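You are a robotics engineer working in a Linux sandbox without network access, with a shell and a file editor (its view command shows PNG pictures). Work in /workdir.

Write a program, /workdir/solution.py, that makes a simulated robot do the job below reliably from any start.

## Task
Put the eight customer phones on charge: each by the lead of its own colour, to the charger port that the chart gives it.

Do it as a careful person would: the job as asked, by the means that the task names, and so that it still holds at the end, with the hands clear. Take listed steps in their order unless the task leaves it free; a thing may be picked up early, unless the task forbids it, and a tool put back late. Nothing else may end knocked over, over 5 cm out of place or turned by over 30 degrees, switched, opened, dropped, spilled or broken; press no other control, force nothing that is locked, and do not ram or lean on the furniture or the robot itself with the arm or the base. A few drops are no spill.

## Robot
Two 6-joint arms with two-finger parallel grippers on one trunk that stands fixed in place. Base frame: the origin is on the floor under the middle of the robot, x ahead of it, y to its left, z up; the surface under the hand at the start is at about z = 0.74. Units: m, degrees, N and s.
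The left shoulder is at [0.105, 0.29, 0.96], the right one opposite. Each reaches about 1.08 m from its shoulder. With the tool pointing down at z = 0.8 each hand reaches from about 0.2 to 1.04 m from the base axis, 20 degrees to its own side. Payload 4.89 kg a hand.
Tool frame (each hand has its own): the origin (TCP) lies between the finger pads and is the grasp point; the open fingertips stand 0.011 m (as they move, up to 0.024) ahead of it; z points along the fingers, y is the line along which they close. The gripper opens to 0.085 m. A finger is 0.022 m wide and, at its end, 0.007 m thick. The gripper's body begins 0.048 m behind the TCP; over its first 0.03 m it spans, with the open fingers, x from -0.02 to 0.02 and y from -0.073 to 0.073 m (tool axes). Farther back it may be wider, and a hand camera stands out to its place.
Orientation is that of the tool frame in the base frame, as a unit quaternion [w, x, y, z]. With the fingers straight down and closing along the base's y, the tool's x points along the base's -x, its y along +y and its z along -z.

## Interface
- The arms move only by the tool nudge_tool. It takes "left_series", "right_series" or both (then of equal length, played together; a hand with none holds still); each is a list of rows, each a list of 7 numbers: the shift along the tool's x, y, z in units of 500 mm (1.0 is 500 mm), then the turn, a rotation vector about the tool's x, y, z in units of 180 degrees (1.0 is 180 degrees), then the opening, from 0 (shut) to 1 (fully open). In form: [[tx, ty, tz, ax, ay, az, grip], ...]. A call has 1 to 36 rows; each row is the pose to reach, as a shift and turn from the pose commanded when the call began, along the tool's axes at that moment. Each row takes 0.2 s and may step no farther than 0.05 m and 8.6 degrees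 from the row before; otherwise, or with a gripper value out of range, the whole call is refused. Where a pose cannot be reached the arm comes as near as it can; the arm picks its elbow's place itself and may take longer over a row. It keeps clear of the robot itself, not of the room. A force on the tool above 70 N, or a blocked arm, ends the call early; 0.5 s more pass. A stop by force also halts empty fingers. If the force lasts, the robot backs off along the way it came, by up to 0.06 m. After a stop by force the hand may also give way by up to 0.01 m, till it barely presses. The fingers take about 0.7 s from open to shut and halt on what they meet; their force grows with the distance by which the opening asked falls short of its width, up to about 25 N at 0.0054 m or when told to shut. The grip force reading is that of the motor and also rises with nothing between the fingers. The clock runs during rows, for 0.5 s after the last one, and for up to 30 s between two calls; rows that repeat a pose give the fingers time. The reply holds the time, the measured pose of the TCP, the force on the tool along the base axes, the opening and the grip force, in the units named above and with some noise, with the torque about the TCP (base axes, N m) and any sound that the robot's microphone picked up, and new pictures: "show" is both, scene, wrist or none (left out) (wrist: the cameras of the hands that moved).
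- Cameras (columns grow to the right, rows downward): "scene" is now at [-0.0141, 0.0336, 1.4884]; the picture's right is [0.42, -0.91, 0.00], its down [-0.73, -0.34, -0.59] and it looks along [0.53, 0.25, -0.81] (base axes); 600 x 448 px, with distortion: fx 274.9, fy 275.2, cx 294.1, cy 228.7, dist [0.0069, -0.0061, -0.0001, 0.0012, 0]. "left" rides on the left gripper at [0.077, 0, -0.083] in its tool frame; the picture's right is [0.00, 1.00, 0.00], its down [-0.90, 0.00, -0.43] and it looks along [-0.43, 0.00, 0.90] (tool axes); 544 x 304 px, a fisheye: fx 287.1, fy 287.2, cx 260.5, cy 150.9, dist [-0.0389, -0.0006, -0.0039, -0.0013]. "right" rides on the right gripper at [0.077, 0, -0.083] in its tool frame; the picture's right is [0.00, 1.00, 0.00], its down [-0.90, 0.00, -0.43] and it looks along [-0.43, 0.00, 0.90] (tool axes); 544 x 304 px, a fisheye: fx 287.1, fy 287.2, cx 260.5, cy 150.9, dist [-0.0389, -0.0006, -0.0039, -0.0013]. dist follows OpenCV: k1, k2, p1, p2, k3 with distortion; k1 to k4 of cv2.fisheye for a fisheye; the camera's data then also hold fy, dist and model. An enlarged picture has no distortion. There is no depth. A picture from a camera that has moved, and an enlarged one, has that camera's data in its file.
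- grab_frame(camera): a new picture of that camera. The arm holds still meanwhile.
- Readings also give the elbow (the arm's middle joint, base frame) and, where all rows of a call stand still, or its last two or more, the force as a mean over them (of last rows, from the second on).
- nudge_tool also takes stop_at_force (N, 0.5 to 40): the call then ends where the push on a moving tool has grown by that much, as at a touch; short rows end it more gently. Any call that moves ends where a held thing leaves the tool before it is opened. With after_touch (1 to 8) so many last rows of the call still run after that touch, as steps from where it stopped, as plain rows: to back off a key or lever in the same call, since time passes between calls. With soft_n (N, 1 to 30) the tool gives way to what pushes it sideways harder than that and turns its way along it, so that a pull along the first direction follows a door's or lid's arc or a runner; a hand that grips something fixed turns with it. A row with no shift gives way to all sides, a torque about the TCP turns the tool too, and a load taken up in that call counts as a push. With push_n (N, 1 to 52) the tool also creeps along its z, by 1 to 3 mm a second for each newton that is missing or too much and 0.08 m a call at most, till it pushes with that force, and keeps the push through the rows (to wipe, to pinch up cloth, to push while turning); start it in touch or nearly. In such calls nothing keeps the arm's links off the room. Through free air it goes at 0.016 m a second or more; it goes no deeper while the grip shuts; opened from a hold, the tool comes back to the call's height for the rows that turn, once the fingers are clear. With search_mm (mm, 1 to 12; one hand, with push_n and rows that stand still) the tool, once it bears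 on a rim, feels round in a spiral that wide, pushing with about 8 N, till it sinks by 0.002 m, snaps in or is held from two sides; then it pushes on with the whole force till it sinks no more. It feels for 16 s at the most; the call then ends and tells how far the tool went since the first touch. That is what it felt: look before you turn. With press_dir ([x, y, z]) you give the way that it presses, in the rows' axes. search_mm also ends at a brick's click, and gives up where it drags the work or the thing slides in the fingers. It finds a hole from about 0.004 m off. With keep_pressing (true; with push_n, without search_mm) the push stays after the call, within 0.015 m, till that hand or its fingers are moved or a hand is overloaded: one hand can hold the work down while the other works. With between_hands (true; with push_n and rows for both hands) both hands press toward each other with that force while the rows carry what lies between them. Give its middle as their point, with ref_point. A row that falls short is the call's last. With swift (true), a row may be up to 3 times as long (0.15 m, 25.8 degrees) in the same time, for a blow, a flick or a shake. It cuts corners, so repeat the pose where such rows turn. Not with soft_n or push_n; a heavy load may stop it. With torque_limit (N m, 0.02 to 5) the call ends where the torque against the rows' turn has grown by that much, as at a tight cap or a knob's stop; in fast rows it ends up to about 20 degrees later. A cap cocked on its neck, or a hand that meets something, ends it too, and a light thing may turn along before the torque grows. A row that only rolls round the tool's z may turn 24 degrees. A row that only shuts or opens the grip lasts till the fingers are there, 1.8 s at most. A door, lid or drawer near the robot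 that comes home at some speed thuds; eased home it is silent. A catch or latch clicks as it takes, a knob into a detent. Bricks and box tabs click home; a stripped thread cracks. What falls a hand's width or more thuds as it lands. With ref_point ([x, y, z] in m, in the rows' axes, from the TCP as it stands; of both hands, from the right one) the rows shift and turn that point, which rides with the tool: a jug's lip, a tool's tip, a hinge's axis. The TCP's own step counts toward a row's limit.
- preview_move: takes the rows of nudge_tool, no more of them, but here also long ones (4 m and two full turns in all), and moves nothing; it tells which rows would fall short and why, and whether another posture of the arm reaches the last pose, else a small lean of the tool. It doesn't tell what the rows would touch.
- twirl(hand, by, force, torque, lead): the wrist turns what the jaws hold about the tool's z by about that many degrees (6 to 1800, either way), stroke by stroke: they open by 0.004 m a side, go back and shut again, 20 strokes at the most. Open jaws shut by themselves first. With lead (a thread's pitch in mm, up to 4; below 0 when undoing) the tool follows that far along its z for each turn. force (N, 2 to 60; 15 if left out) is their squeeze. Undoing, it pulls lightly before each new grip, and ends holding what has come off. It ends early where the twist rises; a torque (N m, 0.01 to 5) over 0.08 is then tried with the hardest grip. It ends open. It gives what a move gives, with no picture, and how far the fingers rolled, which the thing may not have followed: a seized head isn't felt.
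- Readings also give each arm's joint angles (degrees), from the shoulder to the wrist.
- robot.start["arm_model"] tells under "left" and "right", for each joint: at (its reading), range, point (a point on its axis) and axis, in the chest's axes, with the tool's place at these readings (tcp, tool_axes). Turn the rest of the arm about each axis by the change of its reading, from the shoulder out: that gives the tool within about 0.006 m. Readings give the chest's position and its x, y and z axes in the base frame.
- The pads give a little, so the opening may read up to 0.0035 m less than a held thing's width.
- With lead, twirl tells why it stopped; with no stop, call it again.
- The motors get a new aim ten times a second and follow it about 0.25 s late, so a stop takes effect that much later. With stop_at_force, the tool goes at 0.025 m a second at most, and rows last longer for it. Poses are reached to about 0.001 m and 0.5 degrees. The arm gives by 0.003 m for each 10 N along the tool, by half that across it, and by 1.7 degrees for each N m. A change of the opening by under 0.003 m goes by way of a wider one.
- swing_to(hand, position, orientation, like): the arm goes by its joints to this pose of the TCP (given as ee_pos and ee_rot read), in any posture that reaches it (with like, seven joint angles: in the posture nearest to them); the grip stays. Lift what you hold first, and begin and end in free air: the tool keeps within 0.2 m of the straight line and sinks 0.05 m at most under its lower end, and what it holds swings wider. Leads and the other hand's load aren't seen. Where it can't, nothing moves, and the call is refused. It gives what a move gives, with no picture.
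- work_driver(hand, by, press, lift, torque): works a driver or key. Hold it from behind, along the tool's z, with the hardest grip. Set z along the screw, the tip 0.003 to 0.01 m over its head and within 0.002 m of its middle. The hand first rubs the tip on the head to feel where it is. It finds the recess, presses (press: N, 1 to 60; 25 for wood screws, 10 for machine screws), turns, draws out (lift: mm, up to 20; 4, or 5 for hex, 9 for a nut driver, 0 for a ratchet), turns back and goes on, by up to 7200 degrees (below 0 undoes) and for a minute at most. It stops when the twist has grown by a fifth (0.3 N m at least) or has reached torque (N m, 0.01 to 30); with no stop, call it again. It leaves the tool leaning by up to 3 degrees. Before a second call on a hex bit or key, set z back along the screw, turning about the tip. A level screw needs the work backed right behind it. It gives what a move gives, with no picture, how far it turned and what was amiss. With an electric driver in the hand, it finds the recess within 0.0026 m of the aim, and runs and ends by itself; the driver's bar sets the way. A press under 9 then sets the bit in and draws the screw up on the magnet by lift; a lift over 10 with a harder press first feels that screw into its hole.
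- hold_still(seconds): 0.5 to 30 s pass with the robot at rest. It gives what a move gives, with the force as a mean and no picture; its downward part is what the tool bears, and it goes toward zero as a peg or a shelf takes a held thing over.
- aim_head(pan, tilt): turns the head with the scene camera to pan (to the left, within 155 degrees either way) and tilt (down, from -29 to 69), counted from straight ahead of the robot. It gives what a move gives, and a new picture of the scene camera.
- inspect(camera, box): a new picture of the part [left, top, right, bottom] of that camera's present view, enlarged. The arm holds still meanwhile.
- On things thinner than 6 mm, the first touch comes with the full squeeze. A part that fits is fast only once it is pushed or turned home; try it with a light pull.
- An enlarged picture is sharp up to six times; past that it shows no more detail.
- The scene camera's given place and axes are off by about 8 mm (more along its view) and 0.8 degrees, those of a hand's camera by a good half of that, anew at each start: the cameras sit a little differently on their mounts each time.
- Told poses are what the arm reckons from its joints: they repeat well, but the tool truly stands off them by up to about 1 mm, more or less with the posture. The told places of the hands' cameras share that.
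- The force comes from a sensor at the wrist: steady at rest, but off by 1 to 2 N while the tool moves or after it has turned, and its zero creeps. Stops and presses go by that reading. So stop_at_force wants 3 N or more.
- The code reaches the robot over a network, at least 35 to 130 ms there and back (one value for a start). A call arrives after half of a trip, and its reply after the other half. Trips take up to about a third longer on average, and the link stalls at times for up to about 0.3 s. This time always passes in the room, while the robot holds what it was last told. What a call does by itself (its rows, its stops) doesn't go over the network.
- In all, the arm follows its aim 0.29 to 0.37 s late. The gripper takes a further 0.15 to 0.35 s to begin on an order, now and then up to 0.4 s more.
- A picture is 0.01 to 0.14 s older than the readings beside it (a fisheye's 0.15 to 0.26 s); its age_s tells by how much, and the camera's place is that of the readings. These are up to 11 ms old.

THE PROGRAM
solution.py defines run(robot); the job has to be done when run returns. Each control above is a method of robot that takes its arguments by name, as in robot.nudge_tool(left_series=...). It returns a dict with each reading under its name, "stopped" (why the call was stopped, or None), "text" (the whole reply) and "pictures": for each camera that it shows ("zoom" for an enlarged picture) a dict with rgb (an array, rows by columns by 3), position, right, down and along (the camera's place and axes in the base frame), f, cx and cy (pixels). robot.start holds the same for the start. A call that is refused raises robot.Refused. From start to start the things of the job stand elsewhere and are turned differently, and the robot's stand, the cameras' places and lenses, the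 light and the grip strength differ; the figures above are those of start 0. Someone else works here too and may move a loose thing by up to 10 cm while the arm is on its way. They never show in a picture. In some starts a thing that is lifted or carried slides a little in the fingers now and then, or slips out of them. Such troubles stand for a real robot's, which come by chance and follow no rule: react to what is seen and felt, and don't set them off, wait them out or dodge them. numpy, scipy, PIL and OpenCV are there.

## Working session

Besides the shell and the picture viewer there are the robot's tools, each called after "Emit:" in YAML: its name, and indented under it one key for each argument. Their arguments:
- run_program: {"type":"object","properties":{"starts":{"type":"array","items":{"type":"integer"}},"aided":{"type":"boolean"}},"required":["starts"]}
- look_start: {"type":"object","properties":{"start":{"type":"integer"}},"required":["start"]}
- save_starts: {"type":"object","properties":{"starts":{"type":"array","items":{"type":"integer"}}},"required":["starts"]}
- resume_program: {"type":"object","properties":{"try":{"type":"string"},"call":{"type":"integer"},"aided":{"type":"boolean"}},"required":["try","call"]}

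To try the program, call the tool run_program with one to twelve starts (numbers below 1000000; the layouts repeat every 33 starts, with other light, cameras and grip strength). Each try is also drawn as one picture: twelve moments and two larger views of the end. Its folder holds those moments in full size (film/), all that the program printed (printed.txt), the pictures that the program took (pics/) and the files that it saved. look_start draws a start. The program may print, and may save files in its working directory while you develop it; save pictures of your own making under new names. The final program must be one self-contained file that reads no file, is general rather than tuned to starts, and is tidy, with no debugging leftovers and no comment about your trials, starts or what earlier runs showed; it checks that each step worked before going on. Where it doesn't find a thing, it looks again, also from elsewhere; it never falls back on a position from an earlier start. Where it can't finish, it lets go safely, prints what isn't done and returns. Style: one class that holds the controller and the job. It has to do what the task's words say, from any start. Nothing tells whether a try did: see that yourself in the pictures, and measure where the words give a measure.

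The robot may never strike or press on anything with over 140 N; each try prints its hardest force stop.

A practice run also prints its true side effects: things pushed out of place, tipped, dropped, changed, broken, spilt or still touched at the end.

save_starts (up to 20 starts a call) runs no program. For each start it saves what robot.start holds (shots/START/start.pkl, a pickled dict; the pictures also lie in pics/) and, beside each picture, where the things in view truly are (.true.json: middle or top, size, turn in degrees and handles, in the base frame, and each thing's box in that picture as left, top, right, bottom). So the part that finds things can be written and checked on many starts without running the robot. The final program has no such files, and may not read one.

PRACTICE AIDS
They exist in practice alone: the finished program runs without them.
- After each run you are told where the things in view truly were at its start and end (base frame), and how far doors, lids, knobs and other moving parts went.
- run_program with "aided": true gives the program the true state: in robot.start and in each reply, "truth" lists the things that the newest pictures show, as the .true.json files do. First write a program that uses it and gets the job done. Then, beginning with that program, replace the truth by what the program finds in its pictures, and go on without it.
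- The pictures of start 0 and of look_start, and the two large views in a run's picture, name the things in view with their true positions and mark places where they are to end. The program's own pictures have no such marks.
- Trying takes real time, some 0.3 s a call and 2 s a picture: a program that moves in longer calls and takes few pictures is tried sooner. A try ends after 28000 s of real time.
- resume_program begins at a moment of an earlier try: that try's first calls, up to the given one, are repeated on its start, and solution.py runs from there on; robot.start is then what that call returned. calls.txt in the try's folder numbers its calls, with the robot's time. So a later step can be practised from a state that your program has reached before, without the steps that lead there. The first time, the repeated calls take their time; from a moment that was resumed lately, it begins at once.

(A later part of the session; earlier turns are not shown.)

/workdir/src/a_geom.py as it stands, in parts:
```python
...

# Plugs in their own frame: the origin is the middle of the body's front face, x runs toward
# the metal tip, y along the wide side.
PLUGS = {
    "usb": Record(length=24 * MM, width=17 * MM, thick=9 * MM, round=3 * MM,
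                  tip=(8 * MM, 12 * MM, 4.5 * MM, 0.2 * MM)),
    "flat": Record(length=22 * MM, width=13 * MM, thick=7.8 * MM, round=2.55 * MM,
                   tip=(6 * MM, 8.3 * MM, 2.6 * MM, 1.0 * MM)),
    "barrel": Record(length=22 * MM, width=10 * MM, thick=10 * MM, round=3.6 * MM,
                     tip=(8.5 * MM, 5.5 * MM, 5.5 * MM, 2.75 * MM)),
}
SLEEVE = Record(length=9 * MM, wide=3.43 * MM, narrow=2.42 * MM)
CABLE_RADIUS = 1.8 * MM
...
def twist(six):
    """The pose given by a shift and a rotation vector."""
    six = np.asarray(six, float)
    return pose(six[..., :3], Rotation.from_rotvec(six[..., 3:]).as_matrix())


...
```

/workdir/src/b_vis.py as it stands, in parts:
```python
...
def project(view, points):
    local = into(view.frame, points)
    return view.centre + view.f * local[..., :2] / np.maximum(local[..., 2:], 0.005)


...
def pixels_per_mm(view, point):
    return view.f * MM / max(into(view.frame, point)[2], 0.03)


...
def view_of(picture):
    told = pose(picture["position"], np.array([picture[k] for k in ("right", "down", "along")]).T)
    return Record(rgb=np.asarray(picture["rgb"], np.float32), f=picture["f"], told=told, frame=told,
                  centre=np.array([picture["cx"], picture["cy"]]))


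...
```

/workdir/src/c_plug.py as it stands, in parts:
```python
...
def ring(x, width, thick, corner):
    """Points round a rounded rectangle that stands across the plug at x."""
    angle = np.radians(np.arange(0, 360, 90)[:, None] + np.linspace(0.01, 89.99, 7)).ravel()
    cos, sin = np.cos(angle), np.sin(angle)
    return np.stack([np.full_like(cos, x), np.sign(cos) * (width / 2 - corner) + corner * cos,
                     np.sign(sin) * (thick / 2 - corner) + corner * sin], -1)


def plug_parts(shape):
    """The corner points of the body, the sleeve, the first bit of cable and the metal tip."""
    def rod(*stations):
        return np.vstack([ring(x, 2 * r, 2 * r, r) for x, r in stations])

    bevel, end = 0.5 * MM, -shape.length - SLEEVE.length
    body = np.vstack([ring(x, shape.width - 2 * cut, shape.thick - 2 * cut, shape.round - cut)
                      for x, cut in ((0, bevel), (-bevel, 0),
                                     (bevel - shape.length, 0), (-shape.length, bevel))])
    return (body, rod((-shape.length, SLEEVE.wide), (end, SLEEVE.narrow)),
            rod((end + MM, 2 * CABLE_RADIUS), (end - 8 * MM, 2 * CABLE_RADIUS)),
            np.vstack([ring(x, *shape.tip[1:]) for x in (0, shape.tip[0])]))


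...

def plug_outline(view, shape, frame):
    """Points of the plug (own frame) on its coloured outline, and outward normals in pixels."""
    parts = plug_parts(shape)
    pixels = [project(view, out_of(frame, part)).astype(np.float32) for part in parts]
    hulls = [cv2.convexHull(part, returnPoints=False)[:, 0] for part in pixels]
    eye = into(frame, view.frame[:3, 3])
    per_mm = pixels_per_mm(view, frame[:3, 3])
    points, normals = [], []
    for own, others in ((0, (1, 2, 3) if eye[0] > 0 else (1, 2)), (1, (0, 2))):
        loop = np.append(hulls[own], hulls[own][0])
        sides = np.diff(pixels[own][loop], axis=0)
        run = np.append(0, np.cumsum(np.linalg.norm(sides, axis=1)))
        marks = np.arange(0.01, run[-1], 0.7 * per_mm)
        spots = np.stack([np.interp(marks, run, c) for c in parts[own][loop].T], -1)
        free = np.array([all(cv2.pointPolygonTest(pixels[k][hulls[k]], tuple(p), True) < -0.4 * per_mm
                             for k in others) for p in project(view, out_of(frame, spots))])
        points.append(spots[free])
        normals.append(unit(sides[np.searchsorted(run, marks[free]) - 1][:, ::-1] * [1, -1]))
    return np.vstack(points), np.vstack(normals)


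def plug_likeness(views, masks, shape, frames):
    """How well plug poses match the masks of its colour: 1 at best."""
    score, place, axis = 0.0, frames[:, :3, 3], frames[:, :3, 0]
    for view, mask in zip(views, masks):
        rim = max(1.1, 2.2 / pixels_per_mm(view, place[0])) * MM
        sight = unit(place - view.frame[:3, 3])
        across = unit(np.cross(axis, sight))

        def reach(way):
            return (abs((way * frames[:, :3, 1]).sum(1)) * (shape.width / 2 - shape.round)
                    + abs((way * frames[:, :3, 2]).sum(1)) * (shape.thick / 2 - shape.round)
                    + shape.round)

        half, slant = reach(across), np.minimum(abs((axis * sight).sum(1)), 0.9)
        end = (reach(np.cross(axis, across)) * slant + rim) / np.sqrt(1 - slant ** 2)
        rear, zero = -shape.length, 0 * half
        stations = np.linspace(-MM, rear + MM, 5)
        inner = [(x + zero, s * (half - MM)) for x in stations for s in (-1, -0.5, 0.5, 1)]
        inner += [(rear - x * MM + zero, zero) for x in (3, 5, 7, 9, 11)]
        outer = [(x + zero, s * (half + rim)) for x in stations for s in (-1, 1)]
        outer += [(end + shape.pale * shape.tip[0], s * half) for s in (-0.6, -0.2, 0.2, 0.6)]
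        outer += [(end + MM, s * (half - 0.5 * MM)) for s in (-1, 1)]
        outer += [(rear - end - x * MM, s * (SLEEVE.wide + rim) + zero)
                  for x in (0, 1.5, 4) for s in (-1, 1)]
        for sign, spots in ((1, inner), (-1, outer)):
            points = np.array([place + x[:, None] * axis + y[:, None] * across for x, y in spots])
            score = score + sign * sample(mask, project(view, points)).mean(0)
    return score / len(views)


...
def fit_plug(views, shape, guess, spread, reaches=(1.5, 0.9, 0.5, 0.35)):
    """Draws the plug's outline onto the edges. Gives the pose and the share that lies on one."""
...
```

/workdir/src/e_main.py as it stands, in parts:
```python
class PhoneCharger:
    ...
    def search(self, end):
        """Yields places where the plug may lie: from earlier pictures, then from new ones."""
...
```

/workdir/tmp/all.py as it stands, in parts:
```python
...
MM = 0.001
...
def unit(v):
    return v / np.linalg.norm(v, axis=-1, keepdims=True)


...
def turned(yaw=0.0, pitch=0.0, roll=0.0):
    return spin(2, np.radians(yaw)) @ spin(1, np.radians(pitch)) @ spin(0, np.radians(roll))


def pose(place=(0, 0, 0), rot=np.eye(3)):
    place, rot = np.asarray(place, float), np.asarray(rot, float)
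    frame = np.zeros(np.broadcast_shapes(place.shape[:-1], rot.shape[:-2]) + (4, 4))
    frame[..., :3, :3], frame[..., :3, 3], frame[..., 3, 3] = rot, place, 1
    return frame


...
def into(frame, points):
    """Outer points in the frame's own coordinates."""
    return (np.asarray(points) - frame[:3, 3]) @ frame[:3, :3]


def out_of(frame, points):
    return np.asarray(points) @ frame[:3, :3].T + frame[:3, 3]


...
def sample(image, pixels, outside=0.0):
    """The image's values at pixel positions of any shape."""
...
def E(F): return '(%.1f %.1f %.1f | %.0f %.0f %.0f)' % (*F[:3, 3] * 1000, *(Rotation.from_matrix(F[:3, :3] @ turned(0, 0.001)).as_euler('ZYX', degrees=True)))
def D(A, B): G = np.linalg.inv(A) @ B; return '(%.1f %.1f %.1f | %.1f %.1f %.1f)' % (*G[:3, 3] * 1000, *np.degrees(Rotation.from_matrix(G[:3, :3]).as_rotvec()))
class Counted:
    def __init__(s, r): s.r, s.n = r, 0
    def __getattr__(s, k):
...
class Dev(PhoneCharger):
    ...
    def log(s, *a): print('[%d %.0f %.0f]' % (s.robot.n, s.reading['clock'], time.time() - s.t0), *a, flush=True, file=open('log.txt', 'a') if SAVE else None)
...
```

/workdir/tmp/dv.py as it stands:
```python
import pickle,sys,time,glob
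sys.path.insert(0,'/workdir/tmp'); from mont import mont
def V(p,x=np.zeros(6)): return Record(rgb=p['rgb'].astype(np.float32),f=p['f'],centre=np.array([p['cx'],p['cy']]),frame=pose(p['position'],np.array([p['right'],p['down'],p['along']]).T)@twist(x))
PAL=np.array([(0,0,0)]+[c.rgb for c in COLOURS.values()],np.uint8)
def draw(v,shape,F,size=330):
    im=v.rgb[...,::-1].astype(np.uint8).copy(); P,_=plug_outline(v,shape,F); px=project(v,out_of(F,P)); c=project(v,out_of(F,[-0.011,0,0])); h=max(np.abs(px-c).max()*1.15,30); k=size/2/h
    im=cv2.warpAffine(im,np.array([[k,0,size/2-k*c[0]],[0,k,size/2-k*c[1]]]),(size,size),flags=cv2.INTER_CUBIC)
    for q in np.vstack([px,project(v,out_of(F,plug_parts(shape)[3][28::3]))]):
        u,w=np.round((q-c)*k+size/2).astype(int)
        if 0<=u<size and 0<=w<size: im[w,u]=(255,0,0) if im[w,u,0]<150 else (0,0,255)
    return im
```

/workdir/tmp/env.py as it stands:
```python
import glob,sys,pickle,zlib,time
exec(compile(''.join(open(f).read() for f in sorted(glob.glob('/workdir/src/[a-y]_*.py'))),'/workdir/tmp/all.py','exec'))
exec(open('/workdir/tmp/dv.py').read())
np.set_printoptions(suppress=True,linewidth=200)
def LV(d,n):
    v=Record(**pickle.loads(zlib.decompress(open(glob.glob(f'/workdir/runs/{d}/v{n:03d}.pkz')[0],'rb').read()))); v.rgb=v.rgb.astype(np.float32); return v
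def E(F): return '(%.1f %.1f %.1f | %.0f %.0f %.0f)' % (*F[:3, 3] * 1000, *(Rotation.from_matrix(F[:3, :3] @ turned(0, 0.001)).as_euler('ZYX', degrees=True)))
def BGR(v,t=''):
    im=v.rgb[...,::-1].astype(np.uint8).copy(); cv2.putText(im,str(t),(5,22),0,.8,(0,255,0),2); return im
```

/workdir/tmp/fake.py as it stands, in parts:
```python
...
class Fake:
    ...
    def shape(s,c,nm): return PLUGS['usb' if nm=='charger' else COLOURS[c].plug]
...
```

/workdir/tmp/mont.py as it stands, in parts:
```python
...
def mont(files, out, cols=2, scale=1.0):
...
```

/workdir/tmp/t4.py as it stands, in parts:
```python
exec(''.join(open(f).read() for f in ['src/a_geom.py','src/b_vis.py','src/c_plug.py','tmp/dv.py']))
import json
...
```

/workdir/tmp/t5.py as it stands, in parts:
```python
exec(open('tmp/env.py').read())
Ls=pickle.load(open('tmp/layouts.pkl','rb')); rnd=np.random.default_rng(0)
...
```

View /workdir/tmp/a.png

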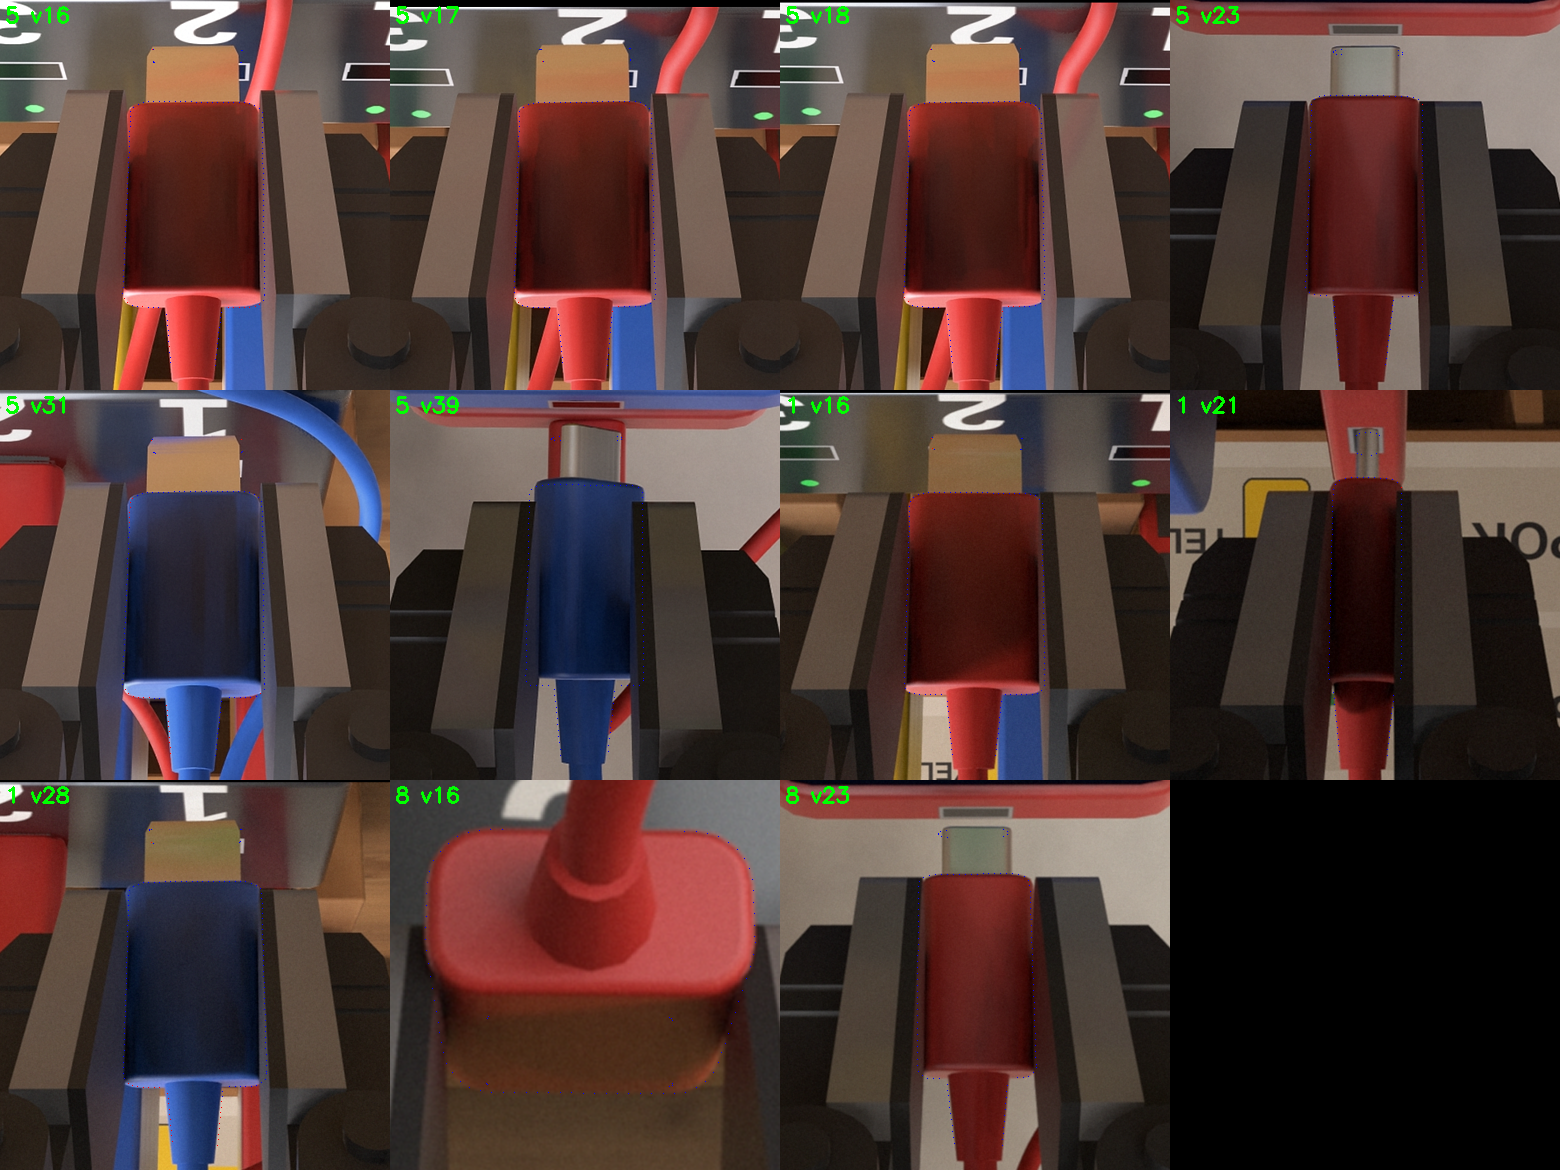

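```bash
cd /workdir && python - <<'EOF'
import re
p='src/c_plug.py'; s=open(p).read()
old=s[s.index('def plug_outline'):s.index('def plug_likeness')]
new='''def plug_outline(view, shape, frame):
    """Points of the plug (own frame) on its outline, and outward normals in pixels.

    The shiny tip counts only where the view is of a held plug, whose flanks the pads hide.
    """
    parts = plug_parts(shape)
    pixels = [project(view, out_of(frame, part)).astype(np.float32) for part in parts]
    hulls = [cv2.convexHull(part, returnPoints=False)[:, 0] for part in pixels]
    eye = into(frame, view.frame[:3, 3])
    per_mm = pixels_per_mm(view, frame[:3, 3])
    hiding = [(0, (1, 2, 3) if eye[0] > 0 else (1, 2)), (1, (0, 2)), (3, (0,))]
    points, normals = [], []
    for own, others in hiding if view.pads else hiding[:2]:
        loop = np.append(hulls[own], hulls[own][0])
        sides = np.diff(pixels[own][loop], axis=0)
        run = np.append(0, np.cumsum(np.linalg.norm(sides, axis=1)))
        marks = np.arange(0.01, run[-1], 0.7 * per_mm)
        spots = np.stack([np.interp(marks, run, c) for c in parts[own][loop].T], -1)
        free = np.array([all(cv2.pointPolygonTest(pixels[k][hulls[k]], tuple(p), True) < -0.4 * per_mm
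                             for k in others) for p in project(view, out_of(frame, spots))])
        if view.pads and own == 0:
            free &= abs(into(view.pads.tool, out_of(frame, spots))[:, 1]) < view.pads.gap / 2 - 1.2 * MM
        points.append(spots[free])
        normals.append(unit(sides[np.searchsorted(run, marks[free]) - 1][:, ::-1] * [1, -1]))
    return np.vstack(points), np.vstack(normals)


'''
s=s.replace(old,new); open(p,'w').write(s)
p='src/b_vis.py'; s=open(p).read()
s=s.replace('''centre=np.array([picture["cx"], picture["cy"]]))''','''centre=np.array([picture["cx"], picture["cy"]]), pads=None)'''); open(p,'w').write(s)
p='tmp/env.py'; s=open(p).read()
s=s.replace("v.rgb=v.rgb.astype(np.float32); return v","v.rgb=v.rgb.astype(np.float32); v.pads=getattr(v,'pads',None); return v"); open(p,'w').write(s)
open('tmp/env.py','a').write('''
def D(A, B): G = np.linalg.inv(A) @ B; return '(%.1f %.1f %.1f | %.1f %.1f %.1f)' % (*G[:3, 3] * 1000, *np.degrees(Rotation.from_matrix(G[:3, :3]).as_rotvec()))
''')
EOF
cat > tmp/t1.py <<'EOF'
exec(open('tmp/env.py').read())
for s in (5,1,8):
    d=f'009_start{s}'
    for ns,sh,F in pickle.load(open(f'runs/{d}/marks.pkl','rb')):
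        if len(ns)==1:
            v=LV(d,ns[0]); v.pads=Record(tool=v.tool,gap=v.width); sh=Record(**sh); t=sh.tip; out=[]
            if ns[0]==39: F=F@pose(rot=turned(roll=35))
            for dl in (.5,1,1.5,2,2.5,3):
                sh.tip=(t[0]+dl*MM,*t[1:])
                G,q=fit_plug([v],sh,F,np.array([1.5*MM,.3*MM,.5*MM,.05,.05,.02])); out.append('%.2f'%q+D(F,G))
            print(s,ns,t[0],*[o[:4] for o in out],max(out))
EOF
python tmp/t1.py
```

```text
5 [16] 0.008 0.87 0.82 0.79 0.78 0.77 0.75 0.87(-0.1 0.4 0.4 | -2.4 -1.8 0.7)
5 [17] 0.008 0.88 0.82 0.76 0.73 0.71 0.71 0.88(-0.1 0.2 0.4 | -0.3 -1.0 0.4)
5 [18] 0.008 0.91 0.81 0.76 0.75 0.75 0.74 0.91(-0.2 0.2 0.8 | 0.2 -1.4 0.4)
5 [23] 0.006 0.92 0.98 0.83 0.87 0.83 0.86 0.98(-0.1 0.2 -0.9 | -1.5 4.7 0.5)
5 [31] 0.008 0.93 0.87 0.86 0.81 0.72 0.72 0.93(-0.0 0.3 -0.0 | -0.0 0.2 0.6)
5 [39] 0.006 0.84 0.72 0.65 0.76 0.80 0.75 0.84(0.7 -0.2 -0.0 | -0.9 -0.6 -0.1)
1 [16] 0.008 0.94 0.85 0.80 0.80 0.77 0.76 0.94(-0.0 0.1 0.2 | 0.3 -0.5 0.3)
1 [21] 0.006 0.93 0.89 0.85 0.79 0.80 0.77 0.93(0.0 0.1 -0.0 | 0.2 0.0 0.7)
1 [28] 0.008 0.93 0.88 0.85 0.86 0.83 0.71 0.93(-0.5 0.2 2.3 | -0.7 -5.5 -0.0)
8 [16] 0.008 0.99 0.99 0.99 0.99 0.99 0.99 0.99(0.0 -0.1 -0.0 | 0.0 -0.1 -0.3)
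8 [23] 0.006 0.98 0.98 0.93 0.95 0.85 0.92 0.98(0.1 -0.3 -1.4 | 1.1 5.2 -0.6)
```

```bash
cd /workdir && cat > tmp/t2.py <<'EOF'
exec(open('tmp/env.py').read())
ims=[]
def rect(v,F,z,t):
    k=25; X,Y=np.meshgrid(np.arange(-9*k,9*k)/k*MM,np.arange(13*k,-3*k,-1)/k*MM)
    im=sample(v.rgb,project(v,out_of(F,np.dstack([Y,X,0*X+z]))))[...,::-1]; im=np.clip(im*1.3,0,255).astype(np.uint8).copy()
    for x in range(-2,13): 
        cv2.line(im,(0,(13-x)*k),(25,(13-x)*k),(0,255,0)); cv2.putText(im,str(x),(27,(13-x)*k+4),0,.4,(0,255,0))
        for y in range(-8,9): cv2.circle(im,((9+y)*k,(13-x)*k),1,(255,0,0),-1)
    cv2.putText(im,t,(100,20),0,.6,(0,255,0),2); return im
for s,pick in ((5,(12,16,31,23,35,22)),(8,(23,26))):
    d=f'009_start{s}'
    for ns,sh,F in pickle.load(open(f'runs/{d}/marks.pkl','rb')):
        if ns[-1] in pick:
            v=LV(d,ns[-1]); e=into(F,v.frame[:3,3]); ims.append(rect(v,F,np.sign(e[2])*sh['tip'][2]/2,f'{s} v{ns[-1]} {np.degrees(np.arctan2(e[0],abs(e[2]))):.0f}'))
mont(ims,'tmp/a.png',4,1)
EOF
python tmp/t2.py
```

```text
(no output)
```

View /workdir/tmp/a.png

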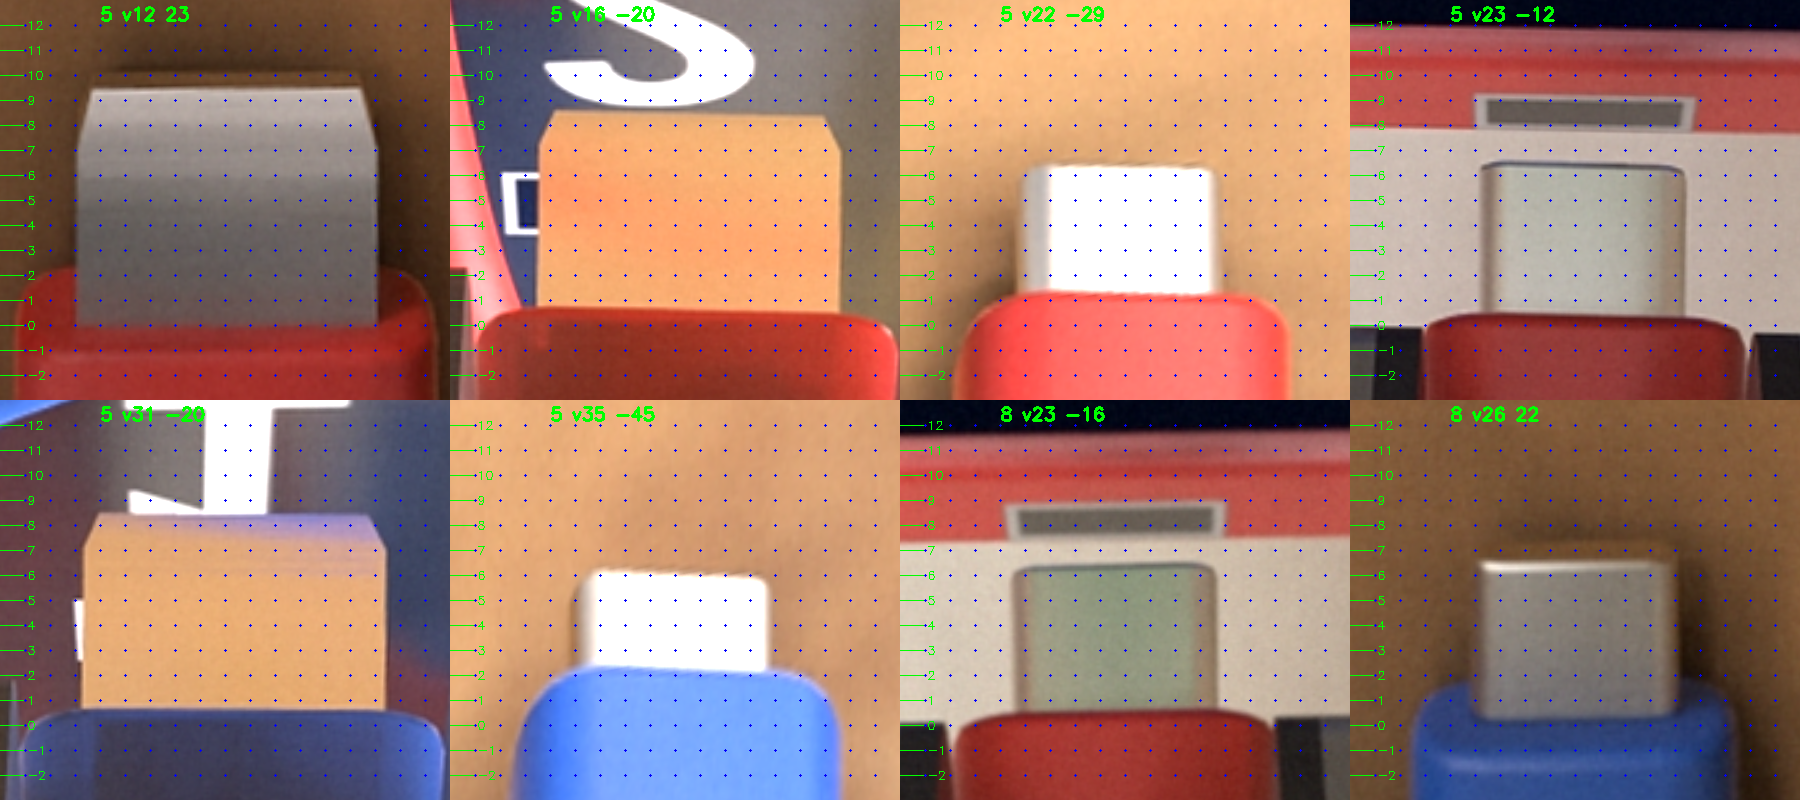

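```bash
cd /workdir && python - <<'EOF'
p='src/a_geom.py'; s=open(p).read()
old=s[s.index('# Plugs in their own frame'):s.index('SLEEVE =')]
new='''# Plugs in their own frame: the origin is the middle of the body's front face, x runs toward
# the metal tip, y along the wide side. The tip's sections are (x, width, thickness, rounding).
PLUGS = {
    "usb": Record(length=24 * MM, width=17 * MM, thick=9 * MM, round=3 * MM, tip=MM * np.array(
        [(0, 12, 4.5, 0.1), (7, 12, 4.5, 0.1), (9, 10.7, 2.9, 0.1)])),
    "flat": Record(length=22 * MM, width=13 * MM, thick=7.8 * MM, round=2.55 * MM, tip=MM * np.array(
        [(0, 8.3, 2.6, 1), (6.2, 8.3, 2.6, 1), (6.5, 7.7, 2, 0.7)])),
    "barrel": Record(length=22 * MM, width=10 * MM, thick=10 * MM, round=3.6 * MM, tip=MM * np.array(
        [(0, 5.5, 5.5, 2.75), (8.5, 5.5, 5.5, 2.75), (9, 4.5, 4.5, 2.25)])),
}
'''
open(p,'w').write(s.replace(old,new))
p='src/c_plug.py'; s=open(p).read()
s=s.replace("np.vstack([ring(x, *shape.tip[1:]) for x in (0, shape.tip[0])]))","np.vstack([ring(*section) for section in shape.tip]))").replace("shape.pale * shape.tip[0]","shape.pale * shape.tip[-1, 0]")
open(p,'w').write(s)
EOF
cat > tmp/t1.py <<'EOF'
exec(open('tmp/env.py').read())
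import re
for s in (5,1,8):
    d=f'009_start{s}'; log=open(f'runs/{d}/log.txt').read()
    for ns,sh,F in pickle.load(open(f'runs/{d}/marks.pkl','rb')):
        if len(ns)==1:
            x=np.array(re.search(r'hold v%d \((.*?)\)'%ns[0],log)[1].replace('|','').split(),float); F=F@np.linalg.inv(twist(x*np.repeat([MM,np.pi/180],3)))
            v=LV(d,ns[0]); v.pads=Record(tool=v.tool,gap=v.width); sh=Record(**vars(PLUGS['usb' if sh['width']>.015 else 'flat'])); t=sh.tip; out=[]
            if ns[0]==39: F=F@pose(rot=turned(roll=35))
            for dl in (-.2,0,.2):
                sh.tip=t.copy(); sh.tip[1:,0]+=dl*MM
                G,q=fit_plug([v],sh,F,np.array([1.5*MM,.3*MM,.5*MM,.05,.05,.02])); out.append('%.2f'%q+D(F,G))
            print(s,ns,x[[2,4]],*out)
EOF
python tmp/t1.py; ls runs/00[5-7]_start0 | head -40
```

```text
5 [16] [-0.1 -2. ] 0.90(-0.7 0.4 0.6 | -1.8 -4.2 0.3) 0.89(-0.7 0.4 0.2 | -2.0 -3.0 0.3) 0.87(-0.6 0.4 -0.1 | -2.1 -1.4 0.4)
5 [17] [-0.1 -1.7] 0.92(0.3 0.6 0.4 | -0.9 -2.6 1.2) 0.89(0.4 0.5 -0.1 | -1.1 -1.0 1.1) 0.86(0.4 0.5 -0.5 | -0.9 0.4 1.2)
5 [18] [-0.2 -0.2] 0.94(-0.2 0.3 0.7 | 1.0 -1.6 0.3) 0.91(-0.1 0.3 0.1 | 0.8 -0.1 0.2) 0.86(-0.0 0.3 -0.4 | 1.0 1.5 0.3)
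5 [23] [ 0.2 -3.8] 0.93(-0.1 0.1 1.4 | -0.6 -7.1 -0.3) 0.92(-0.1 0.1 1.0 | -0.9 -4.9 -0.2) 0.98(-0.1 0.1 0.6 | -0.6 -2.5 -0.2)
5 [31] [ 0.1 -1.8] 0.96(-0.2 0.3 0.3 | -1.7 -1.9 0.3) 0.93(-0.1 0.3 -0.1 | -1.7 -0.3 0.3) 0.92(-0.0 0.3 -0.5 | -1.4 1.1 0.3)
5 [39] [ 0. -0.] 0.87(0.7 0.0 0.4 | 0.6 -2.3 0.9) 0.83(0.7 -0.2 0.1 | -0.5 -1.1 0.1) 0.79(0.6 -0.3 -0.1 | -0.7 -0.4 -0.3)
1 [16] [-0.1 -1.4] 0.97(-0.1 0.1 0.1 | 1.3 -1.8 0.6) 0.84(-0.2 0.1 0.3 | 1.0 -2.2 0.6) 0.86(-0.2 0.1 0.7 | 0.8 -3.1 0.5)
1 [21] [0.  0.1] 0.88(0.1 0.1 0.1 | 0.3 -0.0 0.7) 0.90(0.1 0.1 0.1 | 0.3 -0.1 0.7) 0.88(0.1 0.0 0.1 | 0.4 -0.1 0.6)
1 [28] [-0.5  2.4] 0.95(-0.0 0.2 1.8 | -0.5 -3.1 0.7) 0.93(0.1 0.2 1.2 | -0.5 -1.6 0.7) 0.89(0.2 0.2 0.6 | -0.8 -0.1 0.6)
8 [16] [ 0.4 -5.5] 0.66(0.1 -0.2 0.2 | 0.5 -0.6 -0.2) 0.66(0.1 -0.2 0.2 | 0.5 -0.6 -0.2) 0.66(0.1 -0.2 0.2 | 0.5 -0.6 -0.2)
8 [23] [-0.3 -0.6] 0.95(-0.5 -0.4 0.5 | 0.8 -3.4 0.2) 0.97(-0.4 -0.4 -0.1 | 0.6 -1.5 0.2) 0.99(-0.4 -0.4 -0.6 | 0.6 0.5 0.2)
runs/005_start0:
c0.pkl
c1.pkl
c2.pkl
c3.pkl
c4.pkl
calls.txt
film
film.png
g0.pkl
g1.pkl
g2.pkl
p0.pkl
p1.pkl
p2.pkl
p3.pkl
p4.pkl
pics
printed.txt
solution.py

runs/006_start0:
Aa.pkl
Ab.pkl
Ac.pkl
calls.txt
film
film.png
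i0.pkl
i1.pkl
i2.pkl
l0.pkl
l1.pkl
l2.pkl
l3.pkl
l4.pkl
pics
printed.txt
s0.pkl
s1.pkl
```

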